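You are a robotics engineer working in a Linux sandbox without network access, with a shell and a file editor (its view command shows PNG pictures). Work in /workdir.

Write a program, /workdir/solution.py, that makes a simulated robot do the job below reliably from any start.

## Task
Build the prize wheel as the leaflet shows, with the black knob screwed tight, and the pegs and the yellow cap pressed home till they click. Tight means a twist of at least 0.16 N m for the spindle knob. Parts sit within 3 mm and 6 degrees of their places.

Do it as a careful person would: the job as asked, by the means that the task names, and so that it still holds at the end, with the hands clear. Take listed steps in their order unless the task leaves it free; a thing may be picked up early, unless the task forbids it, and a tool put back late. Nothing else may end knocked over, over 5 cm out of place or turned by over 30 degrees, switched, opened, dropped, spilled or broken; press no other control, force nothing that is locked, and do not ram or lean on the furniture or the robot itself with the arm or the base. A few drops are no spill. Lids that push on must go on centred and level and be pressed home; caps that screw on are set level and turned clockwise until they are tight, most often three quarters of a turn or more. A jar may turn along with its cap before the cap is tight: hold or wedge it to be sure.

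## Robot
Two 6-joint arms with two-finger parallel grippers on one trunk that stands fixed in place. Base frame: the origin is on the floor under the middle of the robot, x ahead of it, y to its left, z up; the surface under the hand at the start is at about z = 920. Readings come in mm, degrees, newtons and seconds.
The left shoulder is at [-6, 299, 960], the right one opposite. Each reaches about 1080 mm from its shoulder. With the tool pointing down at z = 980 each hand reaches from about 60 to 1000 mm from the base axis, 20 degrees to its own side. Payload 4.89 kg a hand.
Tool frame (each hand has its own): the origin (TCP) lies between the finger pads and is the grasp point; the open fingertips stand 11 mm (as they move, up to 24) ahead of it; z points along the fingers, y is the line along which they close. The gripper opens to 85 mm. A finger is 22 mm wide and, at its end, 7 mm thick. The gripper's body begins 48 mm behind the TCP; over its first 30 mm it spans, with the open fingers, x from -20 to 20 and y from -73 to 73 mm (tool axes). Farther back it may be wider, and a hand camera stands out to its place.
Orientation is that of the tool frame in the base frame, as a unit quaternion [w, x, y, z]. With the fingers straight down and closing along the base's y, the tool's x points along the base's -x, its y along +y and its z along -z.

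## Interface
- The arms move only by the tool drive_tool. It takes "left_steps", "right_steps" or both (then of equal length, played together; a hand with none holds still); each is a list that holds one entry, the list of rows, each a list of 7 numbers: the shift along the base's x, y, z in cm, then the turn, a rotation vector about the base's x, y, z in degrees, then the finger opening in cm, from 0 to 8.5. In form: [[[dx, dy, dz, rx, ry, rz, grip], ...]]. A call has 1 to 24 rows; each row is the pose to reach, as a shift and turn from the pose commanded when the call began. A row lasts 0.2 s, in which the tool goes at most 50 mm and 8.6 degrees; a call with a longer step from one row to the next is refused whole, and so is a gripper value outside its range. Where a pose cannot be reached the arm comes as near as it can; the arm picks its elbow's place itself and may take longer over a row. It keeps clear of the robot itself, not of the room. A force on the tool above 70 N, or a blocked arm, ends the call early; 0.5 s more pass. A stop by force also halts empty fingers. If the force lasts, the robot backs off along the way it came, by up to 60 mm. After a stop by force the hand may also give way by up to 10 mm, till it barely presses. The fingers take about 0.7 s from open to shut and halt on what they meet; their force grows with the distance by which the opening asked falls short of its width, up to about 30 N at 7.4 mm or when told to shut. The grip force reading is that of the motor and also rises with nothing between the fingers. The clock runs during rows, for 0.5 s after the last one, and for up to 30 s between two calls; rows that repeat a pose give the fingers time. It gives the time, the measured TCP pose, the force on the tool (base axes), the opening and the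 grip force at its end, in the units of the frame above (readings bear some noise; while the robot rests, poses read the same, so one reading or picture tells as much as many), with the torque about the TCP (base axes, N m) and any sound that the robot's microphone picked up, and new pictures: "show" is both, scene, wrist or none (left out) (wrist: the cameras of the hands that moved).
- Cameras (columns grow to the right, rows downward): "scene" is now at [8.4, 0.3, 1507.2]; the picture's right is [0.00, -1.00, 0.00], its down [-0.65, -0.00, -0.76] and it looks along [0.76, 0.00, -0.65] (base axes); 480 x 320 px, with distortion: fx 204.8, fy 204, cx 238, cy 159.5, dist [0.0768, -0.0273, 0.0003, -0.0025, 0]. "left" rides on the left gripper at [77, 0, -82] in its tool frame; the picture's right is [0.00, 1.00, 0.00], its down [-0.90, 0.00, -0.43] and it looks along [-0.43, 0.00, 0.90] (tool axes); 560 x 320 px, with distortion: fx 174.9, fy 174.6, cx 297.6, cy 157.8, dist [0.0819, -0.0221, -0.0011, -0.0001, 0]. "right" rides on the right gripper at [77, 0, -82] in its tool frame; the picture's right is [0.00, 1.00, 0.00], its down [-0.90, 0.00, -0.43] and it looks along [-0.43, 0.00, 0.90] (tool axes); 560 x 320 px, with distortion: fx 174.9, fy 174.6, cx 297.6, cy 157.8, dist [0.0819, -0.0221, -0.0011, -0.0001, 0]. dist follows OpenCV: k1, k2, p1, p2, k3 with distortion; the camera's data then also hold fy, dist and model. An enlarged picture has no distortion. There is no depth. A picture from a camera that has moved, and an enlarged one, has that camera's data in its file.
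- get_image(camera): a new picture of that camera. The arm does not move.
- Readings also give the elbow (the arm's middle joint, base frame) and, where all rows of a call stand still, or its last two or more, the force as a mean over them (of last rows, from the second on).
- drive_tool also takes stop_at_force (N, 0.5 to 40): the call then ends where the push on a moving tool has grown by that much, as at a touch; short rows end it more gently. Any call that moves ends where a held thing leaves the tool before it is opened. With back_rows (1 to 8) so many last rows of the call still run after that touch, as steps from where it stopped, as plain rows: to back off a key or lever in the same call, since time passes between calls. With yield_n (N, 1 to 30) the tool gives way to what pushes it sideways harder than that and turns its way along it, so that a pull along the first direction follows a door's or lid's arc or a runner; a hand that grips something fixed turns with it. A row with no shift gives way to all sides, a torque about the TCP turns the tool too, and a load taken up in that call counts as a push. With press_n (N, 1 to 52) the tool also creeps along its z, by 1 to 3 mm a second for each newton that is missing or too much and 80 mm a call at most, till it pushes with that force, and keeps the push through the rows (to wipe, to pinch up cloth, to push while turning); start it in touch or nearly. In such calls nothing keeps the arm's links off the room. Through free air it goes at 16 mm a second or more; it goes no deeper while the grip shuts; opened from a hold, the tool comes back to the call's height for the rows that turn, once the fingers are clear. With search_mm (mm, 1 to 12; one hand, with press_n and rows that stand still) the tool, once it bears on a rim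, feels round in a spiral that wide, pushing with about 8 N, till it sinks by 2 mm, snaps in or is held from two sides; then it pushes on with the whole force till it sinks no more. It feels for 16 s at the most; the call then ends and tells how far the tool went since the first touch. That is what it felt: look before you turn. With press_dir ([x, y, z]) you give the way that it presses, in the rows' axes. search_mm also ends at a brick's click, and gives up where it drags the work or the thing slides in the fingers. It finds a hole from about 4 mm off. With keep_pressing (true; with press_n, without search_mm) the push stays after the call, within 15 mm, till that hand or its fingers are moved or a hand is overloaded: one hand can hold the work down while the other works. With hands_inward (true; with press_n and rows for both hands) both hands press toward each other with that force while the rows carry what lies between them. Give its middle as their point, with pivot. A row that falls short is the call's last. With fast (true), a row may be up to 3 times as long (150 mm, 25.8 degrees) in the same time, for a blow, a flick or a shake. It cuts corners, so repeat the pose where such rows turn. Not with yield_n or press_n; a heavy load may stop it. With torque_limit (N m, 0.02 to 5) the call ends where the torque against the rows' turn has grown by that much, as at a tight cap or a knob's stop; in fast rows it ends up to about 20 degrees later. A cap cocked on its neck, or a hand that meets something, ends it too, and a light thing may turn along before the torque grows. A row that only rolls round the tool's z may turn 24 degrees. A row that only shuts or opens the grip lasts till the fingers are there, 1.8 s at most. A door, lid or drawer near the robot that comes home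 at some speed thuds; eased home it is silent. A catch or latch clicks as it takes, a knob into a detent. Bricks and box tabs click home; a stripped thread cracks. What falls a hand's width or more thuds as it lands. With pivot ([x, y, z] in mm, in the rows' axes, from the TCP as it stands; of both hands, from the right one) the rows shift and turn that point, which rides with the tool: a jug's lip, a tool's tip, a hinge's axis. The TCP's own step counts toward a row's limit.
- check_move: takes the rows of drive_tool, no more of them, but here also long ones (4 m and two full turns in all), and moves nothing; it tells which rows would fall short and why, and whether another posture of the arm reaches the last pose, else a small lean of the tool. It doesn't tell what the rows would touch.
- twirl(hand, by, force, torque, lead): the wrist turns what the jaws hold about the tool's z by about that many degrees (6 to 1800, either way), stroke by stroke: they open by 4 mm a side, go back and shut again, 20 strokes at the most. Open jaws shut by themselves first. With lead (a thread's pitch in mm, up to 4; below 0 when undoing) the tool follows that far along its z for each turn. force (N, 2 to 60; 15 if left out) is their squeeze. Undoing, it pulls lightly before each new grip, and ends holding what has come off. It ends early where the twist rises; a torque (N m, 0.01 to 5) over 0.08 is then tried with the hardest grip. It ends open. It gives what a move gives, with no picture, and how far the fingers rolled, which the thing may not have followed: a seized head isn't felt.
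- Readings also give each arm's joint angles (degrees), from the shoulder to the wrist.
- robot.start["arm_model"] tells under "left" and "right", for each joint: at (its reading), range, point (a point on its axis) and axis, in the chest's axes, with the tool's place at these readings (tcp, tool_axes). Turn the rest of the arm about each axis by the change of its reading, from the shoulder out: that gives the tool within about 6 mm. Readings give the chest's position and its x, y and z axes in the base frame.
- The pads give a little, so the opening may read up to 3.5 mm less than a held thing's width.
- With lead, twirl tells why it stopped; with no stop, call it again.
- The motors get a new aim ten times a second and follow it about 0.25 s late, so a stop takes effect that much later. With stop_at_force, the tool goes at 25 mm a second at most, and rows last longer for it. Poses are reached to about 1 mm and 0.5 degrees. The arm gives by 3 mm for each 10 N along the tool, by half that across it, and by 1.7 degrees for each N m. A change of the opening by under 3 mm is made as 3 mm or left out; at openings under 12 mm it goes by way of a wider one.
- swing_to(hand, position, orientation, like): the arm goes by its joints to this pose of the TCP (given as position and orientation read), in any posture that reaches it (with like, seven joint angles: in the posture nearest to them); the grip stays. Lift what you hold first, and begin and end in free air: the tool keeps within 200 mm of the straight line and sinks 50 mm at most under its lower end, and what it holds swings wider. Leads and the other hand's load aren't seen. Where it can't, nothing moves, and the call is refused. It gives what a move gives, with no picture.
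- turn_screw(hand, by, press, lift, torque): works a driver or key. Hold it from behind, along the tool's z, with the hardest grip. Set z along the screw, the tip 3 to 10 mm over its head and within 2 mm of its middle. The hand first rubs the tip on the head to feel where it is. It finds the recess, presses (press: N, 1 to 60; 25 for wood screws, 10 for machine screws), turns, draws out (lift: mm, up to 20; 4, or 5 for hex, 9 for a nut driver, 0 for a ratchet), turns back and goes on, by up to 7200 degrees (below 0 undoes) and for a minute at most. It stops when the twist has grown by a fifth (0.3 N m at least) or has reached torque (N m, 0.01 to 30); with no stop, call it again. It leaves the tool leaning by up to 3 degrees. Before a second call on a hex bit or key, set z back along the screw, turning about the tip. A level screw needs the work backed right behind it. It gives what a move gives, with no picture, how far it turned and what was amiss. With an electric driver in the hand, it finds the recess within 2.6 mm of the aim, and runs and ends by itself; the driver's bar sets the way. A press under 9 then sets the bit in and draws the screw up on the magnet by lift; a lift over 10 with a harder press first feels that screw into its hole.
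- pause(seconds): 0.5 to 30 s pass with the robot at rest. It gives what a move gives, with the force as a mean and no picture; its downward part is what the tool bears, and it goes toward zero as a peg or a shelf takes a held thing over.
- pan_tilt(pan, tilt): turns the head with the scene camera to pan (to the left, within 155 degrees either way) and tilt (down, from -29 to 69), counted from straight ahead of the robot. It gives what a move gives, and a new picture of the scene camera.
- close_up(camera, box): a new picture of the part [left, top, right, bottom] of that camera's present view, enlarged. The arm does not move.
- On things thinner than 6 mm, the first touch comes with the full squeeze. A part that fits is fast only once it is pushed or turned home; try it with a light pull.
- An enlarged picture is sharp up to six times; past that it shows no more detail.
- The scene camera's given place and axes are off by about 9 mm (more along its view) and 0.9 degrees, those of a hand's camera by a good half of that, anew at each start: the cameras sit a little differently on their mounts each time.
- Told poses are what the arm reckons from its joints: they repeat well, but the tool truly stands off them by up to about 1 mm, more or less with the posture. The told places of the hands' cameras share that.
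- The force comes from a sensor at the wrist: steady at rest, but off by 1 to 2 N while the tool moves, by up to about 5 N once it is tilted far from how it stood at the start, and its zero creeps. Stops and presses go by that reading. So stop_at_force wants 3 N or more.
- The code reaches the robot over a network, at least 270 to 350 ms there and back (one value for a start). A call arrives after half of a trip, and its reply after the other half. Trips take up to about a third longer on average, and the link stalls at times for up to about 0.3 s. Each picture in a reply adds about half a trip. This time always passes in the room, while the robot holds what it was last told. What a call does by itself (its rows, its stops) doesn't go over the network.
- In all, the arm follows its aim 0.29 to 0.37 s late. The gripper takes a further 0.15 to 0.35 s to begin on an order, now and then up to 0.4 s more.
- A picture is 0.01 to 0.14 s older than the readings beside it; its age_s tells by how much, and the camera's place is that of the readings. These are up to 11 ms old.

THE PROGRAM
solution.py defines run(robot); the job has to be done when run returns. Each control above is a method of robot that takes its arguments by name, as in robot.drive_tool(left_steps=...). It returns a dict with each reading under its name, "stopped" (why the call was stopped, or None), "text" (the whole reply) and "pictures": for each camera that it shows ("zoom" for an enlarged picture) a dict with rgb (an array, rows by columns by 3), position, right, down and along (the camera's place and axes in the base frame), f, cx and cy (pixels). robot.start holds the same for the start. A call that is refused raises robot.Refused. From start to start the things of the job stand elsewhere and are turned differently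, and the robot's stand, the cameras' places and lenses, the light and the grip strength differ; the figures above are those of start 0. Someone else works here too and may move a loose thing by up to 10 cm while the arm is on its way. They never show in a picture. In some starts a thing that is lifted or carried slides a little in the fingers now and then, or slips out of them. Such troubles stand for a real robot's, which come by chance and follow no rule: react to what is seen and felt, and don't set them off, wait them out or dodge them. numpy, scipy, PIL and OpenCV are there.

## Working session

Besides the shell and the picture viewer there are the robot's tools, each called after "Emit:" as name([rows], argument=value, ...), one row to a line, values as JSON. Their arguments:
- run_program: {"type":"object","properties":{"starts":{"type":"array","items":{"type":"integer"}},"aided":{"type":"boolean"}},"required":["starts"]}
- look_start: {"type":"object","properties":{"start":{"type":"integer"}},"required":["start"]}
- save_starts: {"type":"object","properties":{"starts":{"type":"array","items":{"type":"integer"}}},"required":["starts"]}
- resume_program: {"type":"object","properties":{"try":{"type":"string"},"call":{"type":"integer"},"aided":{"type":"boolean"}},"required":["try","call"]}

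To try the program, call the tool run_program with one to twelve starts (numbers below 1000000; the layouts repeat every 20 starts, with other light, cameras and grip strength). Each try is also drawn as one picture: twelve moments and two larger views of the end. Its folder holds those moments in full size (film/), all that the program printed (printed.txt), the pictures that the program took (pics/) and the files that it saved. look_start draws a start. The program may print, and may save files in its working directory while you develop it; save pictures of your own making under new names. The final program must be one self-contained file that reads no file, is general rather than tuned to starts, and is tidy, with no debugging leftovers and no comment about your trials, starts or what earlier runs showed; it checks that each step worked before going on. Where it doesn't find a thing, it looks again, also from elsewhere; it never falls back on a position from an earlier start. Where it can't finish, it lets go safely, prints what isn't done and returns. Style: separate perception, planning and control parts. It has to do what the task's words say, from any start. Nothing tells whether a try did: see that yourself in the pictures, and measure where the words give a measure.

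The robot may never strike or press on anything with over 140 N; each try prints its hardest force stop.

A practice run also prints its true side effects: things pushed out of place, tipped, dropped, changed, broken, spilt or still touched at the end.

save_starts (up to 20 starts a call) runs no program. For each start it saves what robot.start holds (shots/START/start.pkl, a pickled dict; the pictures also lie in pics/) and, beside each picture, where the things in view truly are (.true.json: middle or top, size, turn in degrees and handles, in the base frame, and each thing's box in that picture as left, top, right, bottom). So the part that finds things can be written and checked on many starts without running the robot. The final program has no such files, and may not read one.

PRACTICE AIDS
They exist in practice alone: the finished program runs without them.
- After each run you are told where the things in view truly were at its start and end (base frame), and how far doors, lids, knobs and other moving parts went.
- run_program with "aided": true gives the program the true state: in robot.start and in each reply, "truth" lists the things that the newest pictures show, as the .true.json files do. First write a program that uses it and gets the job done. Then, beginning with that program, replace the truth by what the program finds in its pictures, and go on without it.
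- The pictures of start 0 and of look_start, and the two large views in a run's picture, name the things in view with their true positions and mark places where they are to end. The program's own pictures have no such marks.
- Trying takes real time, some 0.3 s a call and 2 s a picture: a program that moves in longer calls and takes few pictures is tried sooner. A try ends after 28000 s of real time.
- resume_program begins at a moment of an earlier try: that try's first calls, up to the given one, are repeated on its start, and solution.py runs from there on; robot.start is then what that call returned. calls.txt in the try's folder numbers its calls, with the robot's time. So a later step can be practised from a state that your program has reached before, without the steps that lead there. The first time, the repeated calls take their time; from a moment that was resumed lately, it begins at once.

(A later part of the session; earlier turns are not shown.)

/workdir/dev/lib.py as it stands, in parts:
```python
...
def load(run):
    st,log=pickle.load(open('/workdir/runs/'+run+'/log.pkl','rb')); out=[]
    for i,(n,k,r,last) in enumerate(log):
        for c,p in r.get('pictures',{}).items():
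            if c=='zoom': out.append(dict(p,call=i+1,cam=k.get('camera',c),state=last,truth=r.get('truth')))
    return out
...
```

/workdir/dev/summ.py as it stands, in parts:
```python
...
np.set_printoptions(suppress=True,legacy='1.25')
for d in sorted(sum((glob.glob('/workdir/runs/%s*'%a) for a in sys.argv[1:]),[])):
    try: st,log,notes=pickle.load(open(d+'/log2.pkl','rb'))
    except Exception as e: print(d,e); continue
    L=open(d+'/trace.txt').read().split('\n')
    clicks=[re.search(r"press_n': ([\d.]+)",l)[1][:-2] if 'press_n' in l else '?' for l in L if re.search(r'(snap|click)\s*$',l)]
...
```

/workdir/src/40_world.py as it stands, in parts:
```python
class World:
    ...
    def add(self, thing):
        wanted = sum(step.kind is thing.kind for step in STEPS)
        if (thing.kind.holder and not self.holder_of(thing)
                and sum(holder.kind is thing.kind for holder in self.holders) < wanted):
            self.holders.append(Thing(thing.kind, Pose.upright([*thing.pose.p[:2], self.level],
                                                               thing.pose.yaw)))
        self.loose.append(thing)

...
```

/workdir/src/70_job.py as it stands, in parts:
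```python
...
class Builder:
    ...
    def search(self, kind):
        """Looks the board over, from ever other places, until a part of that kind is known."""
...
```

Emit:
run_program(starts=[20,21,22,24,25,28,30,31,32,33,34,35], aided=true)

```text
start 20: the program ran to its end; ended at 157 s after 77 calls; force stops 0; side effects: none; picture: runs/018_start20/film.png
truly, at the start (base frame, mm): brass bearing middle [828.0, 122.0, 950.0], turned -90.0 degrees; painted wheel middle [658.0, 157.0, 954.0], turned -90.0 degrees; hub plate middle [828.0, 202.0, 952.0], turned -90.0 degrees; pointer post middle [808.0, -208.0, 980.0], turned -90.0 degrees; pointer arrow middle [804.0, -288.0, 953.0], turned -90.0 degrees; wheel peg middle [593.0, -208.0, 956.0], turned -90.0 degrees; wheel peg middle [593.0, -258.0, 956.0], turned -90.0 degrees; wheel peg middle [593.0, -308.0, 956.0], turned -90.0 degrees; wheel peg middle [648.0, -208.0, 956.0], turned -90.0 degrees; wheel peg middle [648.0, -258.0, 956.0], turned -90.0 degrees; wheel peg middle [648.0, -308.0, 956.0], turned -90.0 degrees; spindle knob middle [723.0, -213.0, 951.0], turned -90.0 degrees; pointer cap middle [723.0, -293.0, 948.0], turned -90.0 degrees; wheel plinth middle [672.0, -48.0, 980.0], turned -90.0 degrees
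truly, at the end (base frame, mm): brass bearing middle [643.0, -48.0, 962.0], turned -97.0 degrees; painted wheel middle [643.0, -48.0, 986.0], turned -82.0 degrees; hub plate middle [775.0, 131.0, 944.0], turned -105.0 degrees; pointer post middle [808.0, -208.0, 980.0], turned -90.0 degrees; pointer arrow middle [804.0, -288.0, 953.0], turned -90.0 degrees; wheel peg middle [593.0, -208.0, 956.0], turned -90.0 degrees; wheel peg middle [593.0, -258.0, 956.0], turned -90.0 degrees; wheel peg middle [593.0, -308.0, 956.0], turned -90.0 degrees; wheel peg middle [648.0, -208.0, 956.0], turned -90.0 degrees; wheel peg middle [648.0, -258.0, 956.0], turned -90.0 degrees; wheel peg middle [648.0, -308.0, 956.0], turned -90.0 degrees; spindle knob middle [723.0, -213.0, 951.0], turned -90.0 degrees; pointer cap middle [723.0, -293.0, 948.0], turned -90.0 degrees; wheel plinth middle [672.0, -48.0, 980.0], turned -90.0 degrees; prize wheel board middle [718.0, -48.0, 939.0], turned -90.0 degrees; prize wheel leaflet middle [995.0, -48.0, 1053.0], turned -90.0 degrees
Setback: the hand was stopped on its way.
Setback: the hub plate is not in the fingers.
Setback: the hand was stopped on its way.
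Setback: the hand was stopped on its way.
Setback: the hand was stopped on its way.
Stopped: the hand was stopped on its way. Not done: hub plate, knob, peg, peg, peg, peg, peg, peg, post, arrow, cap
t 156.4

start 21: the program ran to its end; ended at 577 s after 287 calls; force stops 0; side effects: none; picture: runs/018_start21/film.png
truly, at the start (base frame, mm): brass bearing middle [778.0, 172.0, 950.0], turned -90.0 degrees; painted wheel middle [608.0, 207.0, 954.0], turned -90.0 degrees; hub plate middle [778.0, 252.0, 952.0], turned -90.0 degrees; pointer post middle [758.0, -158.0, 980.0], turned -90.0 degrees; pointer arrow middle [754.0, -238.0, 953.0], turned -90.0 degrees; wheel peg middle [543.0, -158.0, 956.0], turned -90.0 degrees; wheel peg middle [543.0, -208.0, 956.0], turned -90.0 degrees; wheel peg middle [543.0, -258.0, 956.0], turned -90.0 degrees; wheel peg middle [598.0, -158.0, 956.0], turned -90.0 degrees; wheel peg middle [598.0, -208.0, 956.0], turned -90.0 degrees; wheel peg middle [598.0, -258.0, 956.0], turned -90.0 degrees; spindle knob middle [673.0, -163.0, 951.0], turned -90.0 degrees; pointer cap middle [673.0, -243.0, 948.0], turned -90.0 degrees; wheel plinth middle [622.0, 2.0, 980.0], turned -90.0 degrees; prize wheel board middle [668.0, 2.0, 939.0], turned -90.0 degrees; measuring cup middle [639.0, 430.0, 950.0], turned 110.0 degrees
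truly, at the end (base frame, mm): brass bearing middle [592.0, 2.0, 962.0], turned -98.0 degrees; painted wheel middle [592.0, 2.0, 986.0], turned -90.0 degrees; hub plate middle [592.0, 2.0, 1004.0], turned -128.0 degrees; pointer post middle [694.0, 2.0, 992.0], turned -90.0 degrees; pointer arrow middle [675.0, 2.0, 1016.0], turned -90.0 degrees; wheel peg middle [593.0, 70.0, 989.0], turned -60.0 degrees; wheel peg middle [533.0, -32.0, 989.0], turned -75.0 degrees; wheel peg middle [651.0, -32.0, 990.0], turned -76.0 degrees; wheel peg middle [651.0, 36.0, 989.0], turned -83.0 degrees; wheel peg middle [534.0, 36.0, 989.0], turned -90.0 degrees; wheel peg middle [592.0, -66.0, 989.0], turned -90.0 degrees; spindle knob middle [593.0, 2.0, 1021.0], turned -68.0 degrees; pointer cap middle [694.0, 2.0, 1031.0], turned -90.0 degrees; wooden spoon middle [555.0, 643.0, 926.0], turned 86.0 degrees; pie plate middle [660.0, 670.0, 932.0], turned 90.0 degrees; measuring cup middle [639.0, 430.0, 950.0], turned 110.0 degrees
The prize wheel is built.
t 576.9

start 22: the program ran to its end; ended at 547 s after 283 calls; force stops 0; side effects: none; picture: runs/018_start22/film.png
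truly, at the start (base frame, mm): brass bearing middle [828.0, 272.0, 950.0], turned -90.0 degrees; painted wheel middle [658.0, 307.0, 954.0], turned -90.0 degrees; hub plate middle [828.0, 352.0, 952.0], turned -90.0 degrees; pointer post middle [808.0, -58.0, 980.0], turned -90.0 degrees; pointer arrow middle [804.0, -138.0, 953.0], turned -90.0 degrees; wheel peg middle [593.0, -58.0, 956.0], turned -90.0 degrees; wheel peg middle [593.0, -108.0, 956.0], turned -90.0 degrees; wheel peg middle [593.0, -158.0, 956.0], turned -90.0 degrees; wheel peg middle [648.0, -58.0, 956.0], turned -90.0 degrees; wheel peg middle [648.0, -108.0, 956.0], turned -90.0 degrees; wheel peg middle [648.0, -158.0, 956.0], turned -90.0 degrees; spindle knob middle [723.0, -63.0, 951.0], turned -90.0 degrees; pointer cap middle [723.0, -143.0, 948.0], turned -90.0 degrees; wheel plinth middle [672.0, 102.0, 980.0], turned -90.0 degrees; prize wheel board middle [718.0, 102.0, 939.0], turned -90.0 degrees; measuring cup middle [689.0, 530.0, 950.0], turned 110.0 degrees
truly, at the end (base frame, mm): brass bearing middle [643.0, 102.0, 962.0], turned -105.0 degrees; painted wheel middle [642.0, 102.0, 986.0], turned -90.0 degrees; hub plate middle [642.0, 102.0, 1004.0], turned -106.0 degrees; pointer post middle [744.0, 102.0, 992.0], turned -90.0 degrees; pointer arrow middle [725.0, 102.0, 1017.0], turned -90.0 degrees; wheel peg middle [643.0, 170.0, 989.0], turned -60.0 degrees; wheel peg middle [583.0, 69.0, 989.0], turned -75.0 degrees; wheel peg middle [701.0, 68.0, 989.0], turned -61.0 degrees; wheel peg middle [701.0, 136.0, 989.0], turned -75.0 degrees; wheel peg middle [584.0, 136.0, 989.0], turned -75.0 degrees; wheel peg middle [642.0, 34.0, 989.0], turned -89.0 degrees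; spindle knob middle [643.0, 102.0, 1021.0], turned -69.0 degrees; pointer cap middle [744.0, 102.0, 1031.0], turned -75.0 degrees; measuring cup middle [689.0, 530.0, 950.0], turned 110.0 degrees; wooden spoon middle [605.0, 743.0, 926.0], turned 86.0 degrees; pie plate middle [710.0, 770.0, 932.0], turned 90.0 degrees
The prize wheel is built.
t 546.8

start 24: the program ran to its end; ended at 566 s after 287 calls; force stops 0; side effects: none; picture: runs/018_start24/film.png
truly, at the start (base frame, mm): brass bearing middle [828.0, 122.0, 950.0], turned -90.0 degrees; painted wheel middle [658.0, 157.0, 954.0], turned -90.0 degrees; hub plate middle [828.0, 202.0, 952.0], turned -90.0 degrees; pointer post middle [808.0, -208.0, 980.0], turned -90.0 degrees; pointer arrow middle [804.0, -288.0, 953.0], turned -90.0 degrees; wheel peg middle [593.0, -208.0, 956.0], turned -90.0 degrees; wheel peg middle [593.0, -258.0, 956.0], turned -90.0 degrees; wheel peg middle [593.0, -308.0, 956.0], turned -90.0 degrees; wheel peg middle [648.0, -208.0, 956.0], turned -90.0 degrees; wheel peg middle [648.0, -258.0, 956.0], turned -90.0 degrees; wheel peg middle [648.0, -308.0, 956.0], turned -90.0 degrees; spindle knob middle [723.0, -213.0, 951.0], turned -90.0 degrees; pointer cap middle [723.0, -293.0, 948.0], turned -90.0 degrees; wheel plinth middle [672.0, -48.0, 980.0], turned -90.0 degrees; measuring cup middle [689.0, 380.0, 950.0], turned 110.0 degrees; prize wheel board middle [718.0, -48.0, 939.0], turned -90.0 degrees
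truly, at the end (base frame, mm): brass bearing middle [642.0, -48.0, 962.0], turned -105.0 degrees; painted wheel middle [642.0, -48.0, 986.0], turned -90.0 degrees; hub plate middle [642.0, -48.0, 1004.0], turned -121.0 degrees; pointer post middle [744.0, -47.0, 992.0], turned -90.0 degrees; pointer arrow middle [725.0, -47.0, 1016.0], turned -90.0 degrees; wheel peg middle [642.0, 20.0, 989.0], turned -60.0 degrees; wheel peg middle [584.0, -82.0, 989.0], turned -74.0 degrees; wheel peg middle [701.0, -81.0, 989.0], turned -75.0 degrees; wheel peg middle [701.0, -13.0, 989.0], turned -75.0 degrees; wheel peg middle [583.0, -14.0, 989.0], turned -75.0 degrees; wheel peg middle [643.0, -115.0, 989.0], turned -90.0 degrees; spindle knob middle [643.0, -48.0, 1021.0], turned -68.0 degrees; pointer cap middle [744.0, -47.0, 1031.0], turned -90.0 degrees; wooden spoon middle [605.0, 593.0, 926.0], turned 86.0 degrees; pie plate middle [710.0, 620.0, 932.0], turned 90.0 degrees; measuring cup middle [689.0, 380.0, 950.0], turned 110.0 degrees
The prize wheel is built.
t 565.7

start 25: the program ran to its end; ended at 330 s after 147 calls; force stops 0; side effects: none; picture: runs/018_start25/film.png
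truly, at the start (base frame, mm): brass bearing middle [778.0, 222.0, 950.0], turned -90.0 degrees; painted wheel middle [608.0, 257.0, 954.0], turned -90.0 degrees; hub plate middle [778.0, 302.0, 952.0], turned -90.0 degrees; pointer post middle [758.0, -108.0, 980.0], turned -90.0 degrees; pointer arrow middle [754.0, -188.0, 953.0], turned -90.0 degrees; wheel peg middle [543.0, -108.0, 956.0], turned -90.0 degrees; wheel peg middle [543.0, -158.0, 956.0], turned -90.0 degrees; wheel peg middle [543.0, -208.0, 956.0], turned -90.0 degrees; wheel peg middle [598.0, -108.0, 956.0], turned -90.0 degrees; wheel peg middle [598.0, -158.0, 956.0], turned -90.0 degrees; wheel peg middle [598.0, -208.0, 956.0], turned -90.0 degrees; spindle knob middle [673.0, -113.0, 951.0], turned -90.0 degrees; pointer cap middle [673.0, -193.0, 948.0], turned -90.0 degrees; dinner bun middle [790.0, -344.0, 942.0]; dinner bun middle [791.0, -440.0, 944.0]; wheel plinth middle [622.0, 52.0, 980.0], turned -90.0 degrees
truly, at the end (base frame, mm): brass bearing middle [578.0, 52.0, 967.0], turned -106.0 degrees; painted wheel middle [579.0, 51.0, 991.0], turned -83.0 degrees; hub plate middle [580.0, 52.0, 1009.0], turned -96.0 degrees; pointer post middle [758.0, -108.0, 980.0], turned -90.0 degrees; pointer arrow middle [754.0, -188.0, 953.0], turned -90.0 degrees; wheel peg middle [543.0, -108.0, 956.0], turned -90.0 degrees; wheel peg middle [543.0, -158.0, 956.0], turned -90.0 degrees; wheel peg middle [543.0, -208.0, 956.0], turned -90.0 degrees; wheel peg middle [598.0, -108.0, 956.0], turned -90.0 degrees; wheel peg middle [598.0, -158.0, 956.0], turned -90.0 degrees; wheel peg middle [598.0, -208.0, 956.0], turned -90.0 degrees; spindle knob middle [580.0, 52.0, 1026.0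], turned -91.0 degrees; pointer cap middle [673.0, -193.0, 948.0], turned -90.0 degrees; measuring cup middle [639.0, 480.0, 950.0], turned 110.0 degrees; wooden spoon middle [555.0, 693.0, 926.0], turned 86.0 degrees; pie plate middle [660.0, 720.0, 932.0], turned 90.0 degrees
Setback: the knob is not in the fingers.
Setback: the wheel is not where it was.
Traceback (most recent call last):
  File "solution.py", line 1675, in run
    try: _run(LOG)
         ~~~~^^^^^
  File "solution.py", line 1610, in run
    builder.build()
    ~~~~~~~~~~~~~^^
  File "solution.py", line 1602, in build
    self.persist(lambda: self.mount(step, failed), 5)
    ~~~~~~~~~~~~^^^^^^^^^^^^^^^^^^^^^^^^^^^^^^^^^^^^^
  File "solution.py", line 1585, in persist
    return action()
  File "solution.py", line 1602, in <lambda>
    self.persist(lambda: self.mount(step, failed), 5)
                         ~~~~~~~~~~^^^^^^^^^^^^^^
  File "solution.py", line 1595, in mount
    self.pick(step, failed)
    ~~~~~~~~~^^^^^^^^^^^^^^
  File "solution.py", line 1413, in pick
    thing, grip = self.approach(step, failed)
                  ~~~~~~~~~~~~~^^^^^^^^^^^^^^
  File "solution.py", line 1391, in approach
    thing, grip = self.choose(step, failed)
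                  ~~~~~~~~~~~^^^^^^^^^^^^^^
  File "solution.py", line 1378, in choose
    self.search(step.kind)
    ~~~~~~~~~~~^^^^^^^^^^^
  File "solution.py", line 1341, in search
    order = sorted(range(2), key=lambda k: (self.surveys[k],
  File "solution.py", line 1342, in <lambda>
    self.nearest_side(halves[k]) != self.arm.side))
                                    ^^^^^^^^^^^^^
AttributeError: 'NoneType' object has no attribute 'side'

t 330.3

start 28: the program ran to its end; ended at 100 s after 50 calls; force stops 0; side effects: none; picture: runs/018_start28/film.png
truly, at the start (base frame, mm): brass bearing middle [778.0, 222.0, 950.0], turned -90.0 degrees; painted wheel middle [608.0, 257.0, 954.0], turned -90.0 degrees; hub plate middle [778.0, 302.0, 952.0], turned -90.0 degrees; pointer post middle [758.0, -108.0, 980.0], turned -90.0 degrees; pointer arrow middle [754.0, -188.0, 953.0], turned -90.0 degrees; wheel peg middle [543.0, -108.0, 956.0], turned -90.0 degrees; wheel peg middle [543.0, -158.0, 956.0], turned -90.0 degrees; wheel peg middle [543.0, -208.0, 956.0], turned -90.0 degrees; wheel peg middle [598.0, -108.0, 956.0], turned -90.0 degrees; wheel peg middle [598.0, -158.0, 956.0], turned -90.0 degrees; wheel peg middle [598.0, -208.0, 956.0], turned -90.0 degrees; spindle knob middle [673.0, -113.0, 951.0], turned -90.0 degrees; pointer cap middle [673.0, -193.0, 948.0], turned -90.0 degrees; wheel plinth middle [622.0, 52.0, 980.0], turned -90.0 degrees; prize wheel board middle [668.0, 52.0, 939.0], turned -90.0 degrees; dinner bun middle [790.0, -345.0, 942.0]
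truly, at the end (base frame, mm): brass bearing middle [778.0, 221.0, 950.0], turned -90.0 degrees; painted wheel middle [608.0, 257.0, 954.0], turned -90.0 degrees; hub plate middle [778.0, 302.0, 952.0], turned -90.0 degrees; pointer post middle [758.0, -108.0, 980.0], turned -90.0 degrees; pointer arrow middle [754.0, -188.0, 953.0], turned -90.0 degrees; wheel peg middle [543.0, -108.0, 956.0], turned -90.0 degrees; wheel peg middle [543.0, -158.0, 956.0], turned -90.0 degrees; wheel peg middle [543.0, -208.0, 956.0], turned -90.0 degrees; wheel peg middle [598.0, -108.0, 956.0], turned -90.0 degrees; wheel peg middle [598.0, -158.0, 956.0], turned -90.0 degrees; wheel peg middle [598.0, -208.0, 956.0], turned -90.0 degrees; spindle knob middle [673.0, -113.0, 951.0], turned -90.0 degrees; pointer cap middle [673.0, -193.0, 948.0], turned -90.0 degrees; wheel plinth middle [622.0, 52.0, 980.0], turned -90.0 degrees; prize wheel board middle [668.0, 52.0, 939.0], turned -90.0 degrees; prize wheel leaflet middle [946.0, 50.0, 1053.0], turned -90.0 degrees
Setback: the bearing is not in the fingers.
Setback: the hand was stopped on its way.
Setback: the hand was stopped on its way.
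Setback: the hand was stopped on its way.
Setback: the hand was stopped on its way.
Stopped: the hand was stopped on its way. Not done: bearing, wheel, hub plate, knob, peg, peg, peg, peg, peg, peg, post, arrow, cap
t 100.0

start 30: the program ran to its end; ended at 162 s after 77 calls; force stops 0; side effects: pressed on lifter with the arm or base; picture: runs/018_start30/film.png
truly, at the start (base frame, mm): brass bearing middle [878.0, 122.0, 950.0], turned -90.0 degrees; painted wheel middle [708.0, 157.0, 954.0], turned -90.0 degrees; hub plate middle [878.0, 202.0, 952.0], turned -90.0 degrees; pointer post middle [858.0, -208.0, 980.0], turned -90.0 degrees; pointer arrow middle [854.0, -288.0, 953.0], turned -90.0 degrees; wheel peg middle [643.0, -208.0, 956.0], turned -90.0 degrees; wheel peg middle [643.0, -258.0, 956.0], turned -90.0 degrees; wheel peg middle [643.0, -308.0, 956.0], turned -90.0 degrees; wheel peg middle [698.0, -208.0, 956.0], turned -90.0 degrees; wheel peg middle [698.0, -258.0, 956.0], turned -90.0 degrees; wheel peg middle [698.0, -308.0, 956.0], turned -90.0 degrees; spindle knob middle [773.0, -213.0, 951.0], turned -90.0 degrees; pointer cap middle [773.0, -293.0, 948.0], turned -90.0 degrees
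truly, at the end (base frame, mm): brass bearing middle [693.0, -48.0, 962.0], turned -103.0 degrees; painted wheel middle [693.0, -48.0, 986.0], turned -83.0 degrees; hub plate middle [839.0, 148.0, 944.0], turned -79.0 degrees; pointer post middle [858.0, -208.0, 980.0], turned -90.0 degrees; pointer arrow middle [854.0, -288.0, 953.0], turned -90.0 degrees; wheel peg middle [643.0, -208.0, 956.0], turned -90.0 degrees; wheel peg middle [643.0, -258.0, 956.0], turned -90.0 degrees; wheel peg middle [643.0, -308.0, 956.0], turned -90.0 degrees; wheel peg middle [698.0, -208.0, 956.0], turned -90.0 degrees; wheel peg middle [698.0, -258.0, 956.0], turned -90.0 degrees; wheel peg middle [698.0, -308.0, 956.0], turned -90.0 degrees; spindle knob middle [773.0, -213.0, 951.0], turned -90.0 degrees; pointer cap middle [773.0, -293.0, 948.0], turned -90.0 degrees; wheel plinth middle [722.0, -48.0, 980.0], turned -90.0 degrees; prize wheel board middle [768.0, -48.0, 939.0], turned -90.0 degrees; dinner bun middle [890.0, -445.0, 942.0]
Setback: the hand was stopped on its way.
Setback: the hub plate is not in the fingers.
Setback: the hand was stopped on its way.
Setback: the hand was stopped on its way.
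Setback: the hand was stopped on its way.
Stopped: the hand was stopped on its way. Not done: hub plate, knob, peg, peg, peg, peg, peg, peg, post, arrow, cap
t 161.7

start 31: the program ran to its end; ended at 170 s after 87 calls; force stops 0; side effects: none; picture: runs/018_start31/film.png
truly, at the start (base frame, mm): brass bearing middle [778.0, 322.0, 950.0], turned -90.0 degrees; painted wheel middle [608.0, 357.0, 954.0], turned -90.0 degrees; hub plate middle [778.0, 402.0, 952.0], turned -90.0 degrees; pointer post middle [758.0, -8.0, 980.0], turned -90.0 degrees; pointer arrow middle [754.0, -88.0, 953.0], turned -90.0 degrees; wheel peg middle [543.0, -8.0, 956.0], turned -90.0 degrees; wheel peg middle [543.0, -58.0, 956.0], turned -90.0 degrees; wheel peg middle [543.0, -108.0, 956.0], turned -90.0 degrees; wheel peg middle [598.0, -8.0, 956.0], turned -90.0 degrees; wheel peg middle [598.0, -58.0, 956.0], turned -90.0 degrees; wheel peg middle [598.0, -108.0, 956.0], turned -90.0 degrees; spindle knob middle [673.0, -13.0, 951.0], turned -90.0 degrees; pointer cap middle [673.0, -93.0, 948.0], turned -90.0 degrees; wheel plinth middle [622.0, 152.0, 980.0], turned -90.0 degrees; prize wheel board middle [668.0, 152.0, 939.0], turned -90.0 degrees; measuring cup middle [639.0, 580.0, 950.0], turned 110.0 degrees
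truly, at the end (base frame, mm): brass bearing middle [593.0, 152.0, 962.0], turned -105.0 degrees; painted wheel middle [593.0, 152.0, 986.0], turned -90.0 degrees; hub plate middle [593.0, 152.0, 1004.0], turned -120.0 degrees; pointer post middle [758.0, -8.0, 980.0], turned -90.0 degrees; pointer arrow middle [754.0, -88.0, 953.0], turned -90.0 degrees; wheel peg middle [543.0, -8.0, 956.0], turned -90.0 degrees; wheel peg middle [543.0, -58.0, 956.0], turned -90.0 degrees; wheel peg middle [543.0, -108.0, 956.0], turned -90.0 degrees; wheel peg middle [598.0, -8.0, 956.0], turned -90.0 degrees; wheel peg middle [598.0, -58.0, 956.0], turned -90.0 degrees; wheel peg middle [598.0, -108.0, 956.0], turned -90.0 degrees; spindle knob middle [673.0, -13.0, 951.0], turned -90.0 degrees; pointer cap middle [673.0, -93.0, 948.0], turned -90.0 degrees; wheel plinth middle [622.0, 152.0, 980.0], turned -90.0 degrees; prize wheel board middle [668.0, 152.0, 939.0], turned -90.0 degrees; measuring cup middle [639.0, 580.0, 950.0], turned 110.0 degrees
Setback: the hand was stopped on its way.
Setback: the hand was stopped on its way.
Setback: the hand was stopped on its way.
Setback: the hand was stopped on its way.
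Setback: the hand was stopped on its way.
Stopped: the hand was stopped on its way. Not done: knob, peg, peg, peg, peg, peg, peg, post, arrow, cap
t 169.4

start 32: the program ran to its end; ended at 584 s after 284 calls; force stops 0; side effects: none; picture: runs/018_start32/film.png
truly, at the start (base frame, mm): brass bearing middle [878.0, 222.0, 950.0], turned -90.0 degrees; painted wheel middle [708.0, 257.0, 954.0], turned -90.0 degrees; hub plate middle [878.0, 302.0, 952.0], turned -90.0 degrees; pointer post middle [858.0, -108.0, 980.0], turned -90.0 degrees; pointer arrow middle [854.0, -188.0, 953.0], turned -90.0 degrees; wheel peg middle [643.0, -108.0, 956.0], turned -90.0 degrees; wheel peg middle [643.0, -158.0, 956.0], turned -90.0 degrees; wheel peg middle [643.0, -208.0, 956.0], turned -90.0 degrees; wheel peg middle [698.0, -108.0, 956.0], turned -90.0 degrees; wheel peg middle [698.0, -158.0, 956.0], turned -90.0 degrees; wheel peg middle [698.0, -208.0, 956.0], turned -90.0 degrees; spindle knob middle [773.0, -113.0, 951.0], turned -90.0 degrees; pointer cap middle [773.0, -193.0, 948.0], turned -90.0 degrees; wheel plinth middle [722.0, 52.0, 980.0], turned -90.0 degrees; prize wheel board middle [768.0, 52.0, 939.0], turned -90.0 degrees; measuring cup middle [739.0, 480.0, 950.0], turned 110.0 degrees
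truly, at the end (base frame, mm): brass bearing middle [693.0, 52.0, 962.0], turned -106.0 degrees; painted wheel middle [692.0, 52.0, 986.0], turned -90.0 degrees; hub plate middle [692.0, 52.0, 1004.0], turned -114.0 degrees; pointer post middle [794.0, 52.0, 992.0], turned -90.0 degrees; pointer arrow middle [775.0, 52.0, 1017.0], turned -90.0 degrees; wheel peg middle [692.0, 120.0, 989.0], turned -61.0 degrees; wheel peg middle [634.0, 18.0, 989.0], turned -75.0 degrees; wheel peg middle [751.0, 18.0, 989.0], turned -90.0 degrees; wheel peg middle [751.0, 86.0, 989.0], turned -65.0 degrees; wheel peg middle [634.0, 86.0, 989.0], turned -89.0 degrees; wheel peg middle [693.0, -16.0, 989.0], turned -90.0 degrees; spindle knob middle [693.0, 52.0, 1021.0], turned -72.0 degrees; pointer cap middle [794.0, 52.0, 1031.0], turned -90.0 degrees; wooden spoon middle [655.0, 693.0, 926.0], turned 86.0 degrees; measuring cup middle [739.0, 480.0, 950.0], turned 110.0 degrees; pie plate middle [760.0, 720.0, 932.0], turned 90.0 degrees
The prize wheel is built.
t 584.0

start 33: the program ran to its end; ended at 583 s after 288 calls; force stops 0; side effects: none; picture: runs/018_start33/film.png
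truly, at the start (base frame, mm): brass bearing middle [878.0, 222.0, 950.0], turned -90.0 degrees; painted wheel middle [708.0, 257.0, 954.0], turned -90.0 degrees; hub plate middle [878.0, 302.0, 952.0], turned -90.0 degrees; pointer post middle [858.0, -108.0, 980.0], turned -90.0 degrees; pointer arrow middle [854.0, -188.0, 953.0], turned -90.0 degrees; wheel peg middle [643.0, -108.0, 956.0], turned -90.0 degrees; wheel peg middle [643.0, -158.0, 956.0], turned -90.0 degrees; wheel peg middle [643.0, -208.0, 956.0], turned -90.0 degrees; wheel peg middle [698.0, -108.0, 956.0], turned -90.0 degrees; wheel peg middle [698.0, -158.0, 956.0], turned -90.0 degrees; wheel peg middle [698.0, -208.0, 956.0], turned -90.0 degrees; spindle knob middle [773.0, -113.0, 951.0], turned -90.0 degrees; pointer cap middle [773.0, -193.0, 948.0], turned -90.0 degrees
truly, at the end (base frame, mm): brass bearing middle [692.0, 52.0, 962.0], turned -106.0 degrees; painted wheel middle [692.0, 52.0, 986.0], turned -90.0 degrees; hub plate middle [692.0, 52.0, 1004.0], turned -114.0 degrees; pointer post middle [794.0, 52.0, 992.0], turned -90.0 degrees; pointer arrow middle [775.0, 52.0, 1016.0], turned -90.0 degrees; wheel peg middle [692.0, 120.0, 989.0], turned -60.0 degrees; wheel peg middle [633.0, 18.0, 989.0], turned -74.0 degrees; wheel peg middle [751.0, 18.0, 989.0], turned -89.0 degrees; wheel peg middle [751.0, 86.0, 989.0], turned -68.0 degrees; wheel peg middle [633.0, 86.0, 989.0], turned -89.0 degrees; wheel peg middle [692.0, -16.0, 989.0], turned -46.0 degrees; spindle knob middle [692.0, 52.0, 1021.0], turned -72.0 degrees; pointer cap middle [794.0, 52.0, 1031.0], turned -90.0 degrees; wooden spoon middle [655.0, 693.0, 926.0], turned 86.0 degrees; measuring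 cup middle [739.0, 480.0, 950.0], turned 110.0 degrees; pie plate middle [760.0, 720.0, 932.0], turned 90.0 degrees
The prize wheel is built.
t 583.2

start 34: the program ran to its end; ended at 190 s after 90 calls; force stops 0; side effects: none; picture: runs/018_start34/film.png
truly, at the start (base frame, mm): brass bearing middle [828.0, 322.0, 950.0], turned -90.0 degrees; painted wheel middle [658.0, 357.0, 954.0], turned -90.0 degrees; hub plate middle [828.0, 402.0, 952.0], turned -90.0 degrees; pointer post middle [808.0, -8.0, 980.0], turned -90.0 degrees; pointer arrow middle [804.0, -88.0, 953.0], turned -90.0 degrees; wheel peg middle [593.0, -8.0, 956.0], turned -90.0 degrees; wheel peg middle [593.0, -58.0, 956.0], turned -90.0 degrees; wheel peg middle [593.0, -108.0, 956.0], turned -90.0 degrees; wheel peg middle [648.0, -8.0, 956.0], turned -90.0 degrees; wheel peg middle [648.0, -58.0, 956.0], turned -90.0 degrees; wheel peg middle [648.0, -108.0, 956.0], turned -90.0 degrees; spindle knob middle [723.0, -13.0, 951.0], turned -90.0 degrees; pointer cap middle [723.0, -93.0, 948.0], turned -90.0 degrees; wheel plinth middle [672.0, 152.0, 980.0], turned -90.0 degrees; prize wheel board middle [718.0, 152.0, 939.0], turned -90.0 degrees; measuring cup middle [689.0, 580.0, 950.0], turned 110.0 degrees
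truly, at the end (base frame, mm): brass bearing middle [643.0, 152.0, 962.0], turned -105.0 degrees; painted wheel middle [643.0, 152.0, 986.0], turned -90.0 degrees; hub plate middle [643.0, 152.0, 1004.0], turned -120.0 degrees; pointer post middle [808.0, -8.0, 980.0], turned -90.0 degrees; pointer arrow middle [804.0, -88.0, 953.0], turned -90.0 degrees; wheel peg middle [593.0, -8.0, 956.0], turned -90.0 degrees; wheel peg middle [593.0, -58.0, 956.0], turned -90.0 degrees; wheel peg middle [593.0, -108.0, 956.0], turned -90.0 degrees; wheel peg middle [648.0, -8.0, 956.0], turned -90.0 degrees; wheel peg middle [648.0, -58.0, 956.0], turned -90.0 degrees; wheel peg middle [648.0, -108.0, 956.0], turned -90.0 degrees; spindle knob middle [723.0, -13.0, 951.0], turned -90.0 degrees; pointer cap middle [723.0, -93.0, 948.0], turned -90.0 degrees; wheel plinth middle [672.0, 152.0, 980.0], turned -90.0 degrees; prize wheel board middle [718.0, 152.0, 939.0], turned -90.0 degrees; measuring cup middle [689.0, 580.0, 950.0], turned 110.0 degrees
Setback: the hand was stopped on its way.
Setback: the hand was stopped on its way.
Setback: the hand was stopped on its way.
Setback: the hand was stopped on its way.
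Setback: the hand was stopped on its way.
Stopped: the hand was stopped on its way. Not done: knob, peg, peg, peg, peg, peg, peg, post, arrow, cap
t 189.3

start 35: the program ran to its end; ended at 657 s after 323 calls; force stops 0; side effects: none; picture: runs/018_start35/film.png
truly, at the start (base frame, mm): brass bearing middle [878.0, 272.0, 950.0], turned -90.0 degrees; painted wheel middle [708.0, 307.0, 954.0], turned -90.0 degrees; hub plate middle [878.0, 352.0, 952.0], turned -90.0 degrees; pointer post middle [858.0, -58.0, 980.0], turned -90.0 degrees; pointer arrow middle [854.0, -138.0, 953.0], turned -90.0 degrees; wheel peg middle [643.0, -58.0, 956.0], turned -90.0 degrees; wheel peg middle [643.0, -108.0, 956.0], turned -90.0 degrees; wheel peg middle [643.0, -158.0, 956.0], turned -90.0 degrees; wheel peg middle [698.0, -58.0, 956.0], turned -90.0 degrees; wheel peg middle [698.0, -108.0, 956.0], turned -90.0 degrees; wheel peg middle [698.0, -158.0, 956.0], turned -90.0 degrees; spindle knob middle [773.0, -63.0, 951.0], turned -90.0 degrees; pointer cap middle [773.0, -143.0, 948.0], turned -90.0 degrees; wheel plinth middle [722.0, 102.0, 980.0], turned -90.0 degrees; prize wheel board middle [768.0, 102.0, 939.0], turned -90.0 degrees; measuring cup middle [739.0, 530.0, 950.0], turned 110.0 degrees
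truly, at the end (base frame, mm): brass bearing middle [693.0, 102.0, 962.0], turned -106.0 degrees; painted wheel middle [693.0, 102.0, 986.0], turned -89.0 degrees; hub plate middle [693.0, 102.0, 1004.0], turned -89.0 degrees; pointer post middle [794.0, 102.0, 992.0], turned -90.0 degrees; pointer arrow middle [775.0, 102.0, 1016.0], turned -90.0 degrees; wheel peg middle [692.0, 170.0, 989.0], turned -56.0 degrees; wheel peg middle [634.0, 67.0, 989.0], turned -74.0 degrees; wheel peg middle [752.0, 69.0, 989.0], turned -90.0 degrees; wheel peg middle [751.0, 137.0, 989.0], turned -70.0 degrees; wheel peg middle [633.0, 135.0, 989.0], turned -74.0 degrees; wheel peg middle [694.0, 34.0, 989.0], turned -59.0 degrees; spindle knob middle [693.0, 102.0, 1021.0], turned -68.0 degrees; pointer cap middle [794.0, 102.0, 1031.0], turned -75.0 degrees; measuring cup middle [739.0, 530.0, 950.0], turned 110.0 degrees; wooden spoon middle [655.0, 743.0, 926.0], turned 86.0 degrees
Setback: the hand was stopped on its way.
Setback: the hub plate is not in the fingers.
Setback: the hand was stopped on its way.
Setback: the hub plate is not where it was.
The prize wheel is built.
t 657.0
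```

```bash
cd /workdir/dev; python summ.py 018 | grep -v SETBACK | cut -c1-200; cat > around.py <<'E'
"""around.py run from to : trace with full stop texts"""
import sys,pickle,re
d='/workdir/runs/'+sys.argv[1]; st,log,notes=pickle.load(open(d+'/log2.pkl','rb'))
a,b=int(sys.argv[2]),int(sys.argv[3]); skip=sys.argv[4] if len(sys.argv)>4 else 'pic \d+ (left|right) |notice|fit inspect'
for l in open(d+'/trace.txt'):
    n=int(l.split()[0])
    if a<=n<=b and not re.search(skip,l):
        l=l.rstrip().replace("TOUCH; the commanded pose now lies on the row's line, as far along as the tool got",'TOUCH').replace("{'stop_at_force': ",'{saf ').replace("{'press_n': ",'{press ').replace('insert/','').replace(', ',' ')
        print(l[:175])
E
for r in 20:70:73 28:43:47 31:80:84; do IFS=: read s a b <<< $r; echo == $s; python around.py 018_start$s $a $b; done; python - <<'E'
import pickle
for s in (20,28,30,31,34,35):
    st,log,notes=pickle.load(open('/workdir/runs/018_start%d/log2.pkl'%s,'rb'))
    seen=set()
    for i,(n,k,r,last) in enumerate(log):
        t=r.get('stopped')
        if t and 'as much as' not in t and 'sank' not in t and 'torque' not in t and t[30:] not in seen: seen.add(t[30:]); print(s,i+1,t[:330])
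E
```

```text
018_start20 t 156.4 clicks | Mz | aims bw | searches 0 | heard [(56, 'thud')]
     wheel [643.0, -48.0, 986.0] tilt 0 post [808.0, -208.0, 980.0] tilt 0 arrow [804.0, -288.0, 953.0] tilt 0 cap [723.0, -293.0, 948.0] tilt 0
018_start21 t 576.9 clicks 30 24 19 19 24 19 24 | Mz -0.01 -0.15 -0.26 | aims bwhkpppppppac | searches 0 | heard []
     wheel [592.0, 2.0, 986.0] tilt 0 post [694.0, 2.0, 992.0] tilt 0 arrow [675.0, 2.0, 1016.0] tilt 2 cap [694.0, 2.0, 1031.0] tilt 0
018_start22 t 546.8 clicks 30 19 24 19 24 19 19 | Mz 0.01 -0.2 -0.25 | aims bwhkpppppppac | searches 0 | heard []
     wheel [642.0, 102.0, 986.0] tilt 0 post [744.0, 102.0, 992.0] tilt 0 arrow [725.0, 102.0, 1017.0] tilt 2 cap [744.0, 102.0, 1031.0] tilt 0
018_start24 t 565.7 clicks 30 19 30 19 30 30 19 | Mz 0.0 -0.2 -0.27 | aims bwhkpppppppac | searches 0 | heard []
     wheel [642.0, -48.0, 986.0] tilt 0 post [744.0, -47.0, 992.0] tilt 0 arrow [725.0, -47.0, 1016.0] tilt 2 cap [744.0, -47.0, 1031.0] tilt 0
018_start25 t 330.3 clicks | Mz -0.01 -0.22 -0.19 -0.21 -0.17 -0.21 -0.2 | aims bwhkkkkk | searches 4 | heard []
     wheel [579.0, 51.0, 991.0] tilt 3 post [758.0, -108.0, 980.0] tilt 0 arrow [754.0, -188.0, 953.0] tilt 0 cap [673.0, -193.0, 948.0] tilt 0
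018_start28 t 100.0 clicks | Mz | aims  | searches 0 | heard []
     wheel [608.0, 257.0, 954.0] tilt 0 post [758.0, -108.0, 980.0] tilt 0 arrow [754.0, -188.0, 953.0] tilt 0 cap [673.0, -193.0, 948.0] tilt 0
018_start30 t 161.7 clicks | Mz | aims bw | searches 0 | heard [(56, 'thud')]
     wheel [693.0, -48.0, 986.0] tilt 0 post [858.0, -208.0, 980.0] tilt 0 arrow [854.0, -288.0, 953.0] tilt 0 cap [773.0, -293.0, 948.0] tilt 0
018_start31 t 169.4 clicks | Mz | aims bwh | searches 0 | heard []
     wheel [593.0, 152.0, 986.0] tilt 0 post [758.0, -8.0, 980.0] tilt 0 arrow [754.0, -88.0, 953.0] tilt 0 cap [673.0, -93.0, 948.0] tilt 0
018_start32 t 584.0 clicks 19 19 19 30 19 19 19 | Mz -0.02 -0.16 -0.29 | aims bwhkpppppppac | searches 1 | heard []
     wheel [692.0, 52.0, 986.0] tilt 0 post [794.0, 52.0, 992.0] tilt 0 arrow [775.0, 52.0, 1017.0] tilt 2 cap [794.0, 52.0, 1031.0] tilt 0
018_start33 t 583.2 clicks 24 24 30 30 19 30 14 | Mz 0.04 -0.29 | aims bwhkpppppppac | searches 0 | heard []
     wheel [692.0, 52.0, 986.0] tilt 0 post [794.0, 52.0, 992.0] tilt 0 arrow [775.0, 52.0, 1016.0] tilt 2 cap [794.0, 52.0, 1031.0] tilt 0
018_start34 t 189.3 clicks | Mz | aims bwh | searches 1 | heard []
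     wheel [643.0, 152.0, 986.0] tilt 0 post [808.0, -8.0, 980.0] tilt 0 arrow [804.0, -88.0, 953.0] tilt 0 cap [723.0, -93.0, 948.0] tilt 0
018_start35 t 657.0 clicks 30 19 30 19 19 19 19 | Mz 0.0 -0.24 | aims bwhkpppppppac | searches 2 | heard [(56, 'thud')]
     wheel [693.0, 102.0, 986.0] tilt 0 post [794.0, 102.0, 992.0] tilt 1 arrow [775.0, 102.0, 1016.0] tilt 3 cap [794.0, 102.0, 1031.0] tilt 1
== 20
71 search/look_from/travel r t 147.6 p [715.8 -138.0 1169.2] F [0.0 0.2 -0.6] Mz 0.0 w 85.1  the arm was blocked (forearm on something outside); the commanded pose is now the 
71 !!! SETBACK the hand was stopped on its way
72 let_go/set_opening r t 148.7 p [715.4 -137.8 1169.0] F [0.3 -0.1 -0.3] Mz 0.0 w 85.1
73 let_go/lift_clear r t 150.0 p [715.4 -137.8 1169.0] F [0.3 -0.3 -0.5] Mz 0.0 w 85.1
== 28
43 let_go/lift_clear r t 90.5 p [658.0 -30.7 1160.0] F [0.8 -0.1 0.3] Mz 0.01 w 85.3
44 search/look_from/travel r t 92.1 p [657.1 -36.2 1158.0] F [0.2 -0.4 -0.5] Mz 0.01 w 85.3  the arm was blocked (forearm on something outside); the commanded pose is now the 
44 !!! SETBACK the hand was stopped on its way
45 let_go/set_opening r t 93.1 p [656.9 -35.9 1158.2] F [0.0 -0.5 -0.4] Mz 0.01 w 85.3
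46 let_go/lift_clear r t 94.5 p [657.0 -35.9 1158.0] F [0.1 -0.4 -0.6] Mz 0.02 w 85.3
47 search/look_from/travel r t 96.0 p [657.0 -43.2 1155.9] F [-0.3 0.1 2.7] Mz 0.01 w 85.3  the arm was blocked (forearm on something outside); the commanded pose is now the m
47 !!! SETBACK the hand was stopped on its way
== 31
80 let_go/lift_clear r t 159.5 p [645.5 87.3 1156.3] F [0.1 -0.2 -0.6] Mz 0.01 w 85.2
81 search/look_from/travel r t 161.2 p [646.3 81.9 1154.2] F [0.6 -0.4 -0.6] Mz 0.01 w 85.2  the arm was blocked (forearm on something outside); the commanded pose is now the 
81 !!! SETBACK the hand was stopped on its way
82 let_go/set_opening r t 162.3 p [646.7 82.5 1154.0] F [0.5 0.3 -0.3] Mz 0.01 w 85.2
83 let_go/lift_clear r t 163.7 p [646.7 82.5 1154.0] F [0.5 0.1 -0.3] Mz 0.01 w 85.2
84 search/look_from/travel r t 165.3 p [647.2 77.6 1152.1] F [1.3 0.1 -0.6] Mz 0.0 w 85.2  the arm was blocked (forearm on something outside); the commanded pose is now the me
84 !!! SETBACK the hand was stopped on its way
20 56 stopped in row 8 (left hand): the held thing left the tool; the commanded pose is now the measured one
20 71 stopped in row 7 (right hand): the arm was blocked (forearm on something outside); the commanded pose is now the measured one
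28 41 stopped in row 7 (right hand): the arm was blocked (forearm on something outside); the commanded pose is now the measured one
30 56 stopped in row 7 (left hand): the held thing left the tool; the commanded pose is now the measured one
30 71 stopped in row 8 (right hand): the arm was blocked (forearm on something outside); the commanded pose is now the measured one
30 74 stopped in row 5 (right hand): the arm was blocked; the commanded pose is now the measured one
31 75 stopped in row 6 (right hand): the arm was blocked (forearm on something outside); the commanded pose is now the measured one
34 78 stopped in row 6 (right hand): the arm was blocked (forearm on something outside); the commanded pose is now the measured one
34 87 stopped in row 5 (right hand): the arm was blocked; the commanded pose is now the measured one
35 56 stopped in row 10 (left hand): the held thing left the tool; the commanded pose is now the measured one
35 73 stopped in row 6 (right hand): the arm was blocked; the commanded pose is now the measured one/workdir/dev/around.py:4: SyntaxWarning: invalid escape sequence '\d'
  a,b=int(sys.argv[2]),int(sys.argv[3]); skip=sys.argv[4] if len(sys.argv)>4 else 'pic \d+ (left|right) |notice|fit inspect'
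/workdir/dev/around.py:4: SyntaxWarning: invalid escape sequence '\d'
  a,b=int(sys.argv[2]),int(sys.argv[3]); skip=sys.argv[4] if len(sys.argv)>4 else 'pic \d+ (left|right) |notice|fit inspect'
/workdir/dev/around.py:4: SyntaxWarning: invalid escape sequence '\d'
  a,b=int(sys.argv[2]),int(sys.argv[3]); skip=sys.argv[4] if len(sys.argv)>4 else 'pic \d+ (left|right) |notice|fit inspect'
```

```bash
cd /workdir/dev; sed -i "s/else 'pic/else r'pic/" around.py; python - <<'E'
import pickle,numpy as np
np.set_printoptions(suppress=True,precision=1,legacy='1.25')
for s,rng in ((31,range(66,77)),(28,range(28,42)),(35,range(70,76))):
    st,log,notes=pickle.load(open('/workdir/runs/018_start%d/log2.pkl'%s,'rb'))
    for i in rng:
        n,k,r,last=log[i-1]
        if n=='drive_tool':
            h='left' if 'left_steps' in k else 'right'; rows=k[h+'_steps'][0]
            print(s,i,h[0],len(rows),np.array(rows[-1]),r[h+'_position'],r[h+'_joint angles'],r[h+'_elbow'],(r['stopped'] or '')[28:60])
print(st['arm_model']['right'])
E
python around.py 018_start28 20 32 'xxx'
```

```text
31 67 r 13 [ -3.1  -6.9  -0.8  -0.    0.  -70.    8.5] [570.9, 91.5, 1105.1] [34.3, 30.9, 0.0, 55.8, 86.9, 89.8, 66.8] [237.0, -291.0, 1325.0] 
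31 69 r 14 [  0.6   4.9   4.9   1.1 -29.8  68.5   8.5] [576.9, 141.1, 1154.3] [37.2, 21.9, 0.0, 72.9, 122.7, 89.9, 0.2] [182.1, -318.9, 1353.9] 
31 71 r 14 [ -4.9   0.8  -4.9 -28.4   9.1  68.6   8.5] [528.2, 149.2, 1105.3] [40.0, 33.5, 0.0, 51.7, 85.0, 89.8, -67.2] [234.8, -264.1, 1314.9] 
31 73 r 14 [  9.2  -0.1   3.3  -0.   -0.  -71.1   8.5] [620.7, 147.8, 1138.3] [35.7, 48.7, 0.0, 20.5, 69.4, 90.1, -0.3] [315.1, -228.0, 1241.0] 
31 75 r 8 [  6.3 -14.1   5.3  -0.    0.1 -11.9   8.5] [645.8, 91.1, 1158.8] [31.1, 45.0, 0.0, 24.1, 69.0, 89.8, -0.4] [313.1, -259.0, 1261.2] ): the arm was blocked (forearm 
31 76 r 1 [0.  0.  0.  0.  0.  0.  8.5] [645.9, 91.3, 1158.8] [31.1, 45.0, 0.0, 24.0, 68.9, 89.8, -0.4] [314.3, -258.9, 1260.1] 
28 28 l 16 [-33.3  34.9  12.7   0.    0.    0.    8.5] [445.1, 569.8, 1200.0] [-40.2, -13.0, 0.0, 93.0, 80.0, 89.9, -40.3] [-8.0, 352.8, 1374.1] 
28 29 r 21 [10.1 74.7 -1.9  0.   0.  42.1  8.5] [546.1, 177.1, 1180.3] [40.9, 45.2, 0.0, 20.3, 65.5, 90.2, -0.9] [283.1, -216.9, 1259.8] 
28 31 r 7 [  3.9   4.8 -10.    0.    0.   -0.    8.5] [584.9, 225.0, 1081.5] [41.7, 54.7, 0.0, 17.9, 72.6, 90.2, -0.2] [313.9, -184.0, 1205.9] 
28 33 r 13 [  0.3  -3.5  -0.9   0.1   0.  -70.    8.5] [588.0, 190.0, 1072.8] [39.5, 46.6, 0.0, 34.3, 80.8, 89.9, 67.4] [293.9, -218.1, 1251.8] 
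28 35 r 14 [  0.1   4.8   4.8   3.6 -29.6  68.5   8.5] [589.3, 237.3, 1120.9] [42.0, 34.4, 0.0, 58.8, 121.0, 89.9, -0.1] [233.9, -254.0, 1311.2] 
28 37 r 14 [ -4.8   0.3  -4.9 -29.    6.7  68.5   8.5] [540.9, 240.4, 1072.4] [44.5, 49.2, 0.0, 29.4, 78.6, 89.9, -67.6] [285.0, -189.9, 1237.9] 
28 39 r 15 [  9.8 -17.8   6.    0.   -0.  -82.5   8.5] [638.5, 62.0, 1132.9] [29.5, 37.0, 0.0, 41.9, 79.0, 90.0, 0.1] [278.9, -287.9, 1298.9] 
28 41 r 9 [  3.5 -16.9   5.3  -0.    0.  -13.8   8.5] [658.0, -30.6, 1160.0] [22.1, 30.5, 0.0, 48.4, 79.0, 89.7, -0.1] [256.9, -332.1, 1325.8] ): the arm was blocked (forearm 
35 71 r 8 [  5.4 -15.1   5.4  -0.    0.  -12.1   8.5] [741.3, -76.8, 1191.5] [16.7, 44.5, 0.0, 19.7, 64.2, 90.2, -0.6] [343.0, -327.8, 1263.0] 
35 73 r 17 [-29.6 -49.3   0.9   0.    0.  -17.2   8.5] [707.4, -127.8, 1192.6] [13.4, 31.8, 0.0, 41.4, 72.9, 89.9, -2.1] [276.2, -362.0, 1320.9] ): the arm was blocked; the comm
35 74 r 1 [0.  0.  0.  0.  0.  0.  8.5] [707.3, -128.2, 1192.4] [13.3, 31.7, 0.0, 41.5, 72.9, 90.0, -2.1] [276.0, -361.9, 1322.0] 
35 75 r 2 [ 0.   0.   0.   0.  -0.   0.   8.5] [707.2, -128.1, 1192.4] [13.4, 31.8, 0.0, 41.4, 72.9, 90.0, -2.1] [276.0, -361.1, 1321.1] 
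{'at': [3.39, -5.21, 0.0, 83.77, 78.58, 90.06, 3.43], 'range': [[-170.0, 170.0], [-95.0, 112.0], [0.0, 0.0], [2.0, 164.0], [-66.0, 273.0], [-170.0, 170.0], [-175.0, 175.0]], 'point': [[60.0, -420.0, 0.0], [51.9, -282.2, 0.0], [51.9, -282.2, 0.0], [21.0, -415.3, 423.2], [404.6, -392.6, 501.0], [397.1, -265.8, 501.0], [496.9, -260.0, 401.1]], 'axis': [[0.0, 0.0, 1.0], [-0.0591, 0.9983, 0.0], [0.0, 0.0, 0.0], [-0.0591, 0.9983, 0.0], [0.0591, -0.9983, 0.0], [-0.9983, -0.0591, -0.0004], [0.0005, -0.0011, -1.0]], 'slides': [False, False, False, False, False, False, False], 'tcp': [497.0, -260.2, 259.0], 'tool_axes': [[-1.0, 0.0007, -0.0005], [0.0007, 1.0, -0.0011], [0.0005, -0.0011, -1.0]]}
20 pic 8 left pick/approach
20   > notice wheel(608,255,938)1.00 arrow(772,-188,946)0.76 hub p(778,300,946)0.72 beari(778,220,938)0.82 knob(673,-115,938)0.58 post(756,-107,938)0.67 peg(598,-109,938)0.70
21 pic 9 left pick/approach
21    fit fit_resting bearing pic 9 [778.28 220.81 938.54] [0. 0. 0.] d [0.14 0.08 0.  ] 0.86
22 pick l t 44.9 p [778.5 220.4 987.9] F [0.1 -0.3 0.9] Mz 0.0 w 43.9
23 pick l t 46.6 p [778.2 220.5 968.1] F [0.1 -0.3 0.3] Mz 0.01 w 43.9 {saf 5.0}
24 pick/set_opening l t 48.1 p [778.1 220.6 968.3] F [0.1 -0.2 0.3] Mz 0.01 w 29.9
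25 pick l t 49.5 p [778.1 220.9 992.7] F [0.0 -0.5 -0.6] Mz -0.01 w 25.2
25 !!! SETBACK the bearing is not in the fingers
26 let_go/set_opening l t 51.2 p [778.0 220.9 992.6] F [-0.3 -0.7 -0.4] Mz -0.01 w 36.0
27 let_go/lift_clear l t 53.1 p [778.3 220.9 1072.9] F [-0.1 -0.1 -0.7] Mz -0.01 w 36.0
28 use/park/travel l t 57.8 p [445.1 569.8 1200.0] F [0.0 -0.7 -0.6] Mz 0.0 w 85.3
29 calibrate/look_from/travel r t 62.9 p [546.1 177.1 1180.3] F [1.4 -0.4 -0.5] Mz -0.01 w 85.3
30 pic 10 right search/use/calibrate
30   > fit_wheel (array([604.52 250.65 936.81]) 179.9 0.96)
31 calibrate/look_from/travel r t 66.5 p [584.9 225.0 1081.5] F [0.7 -0.6 0.2] Mz 0.02 w 85.3
32 pic 11 right search/use/calibrate
32   > fit_wheel (array([605.2  251.76 938.  ]) 179.8 0.94)
```

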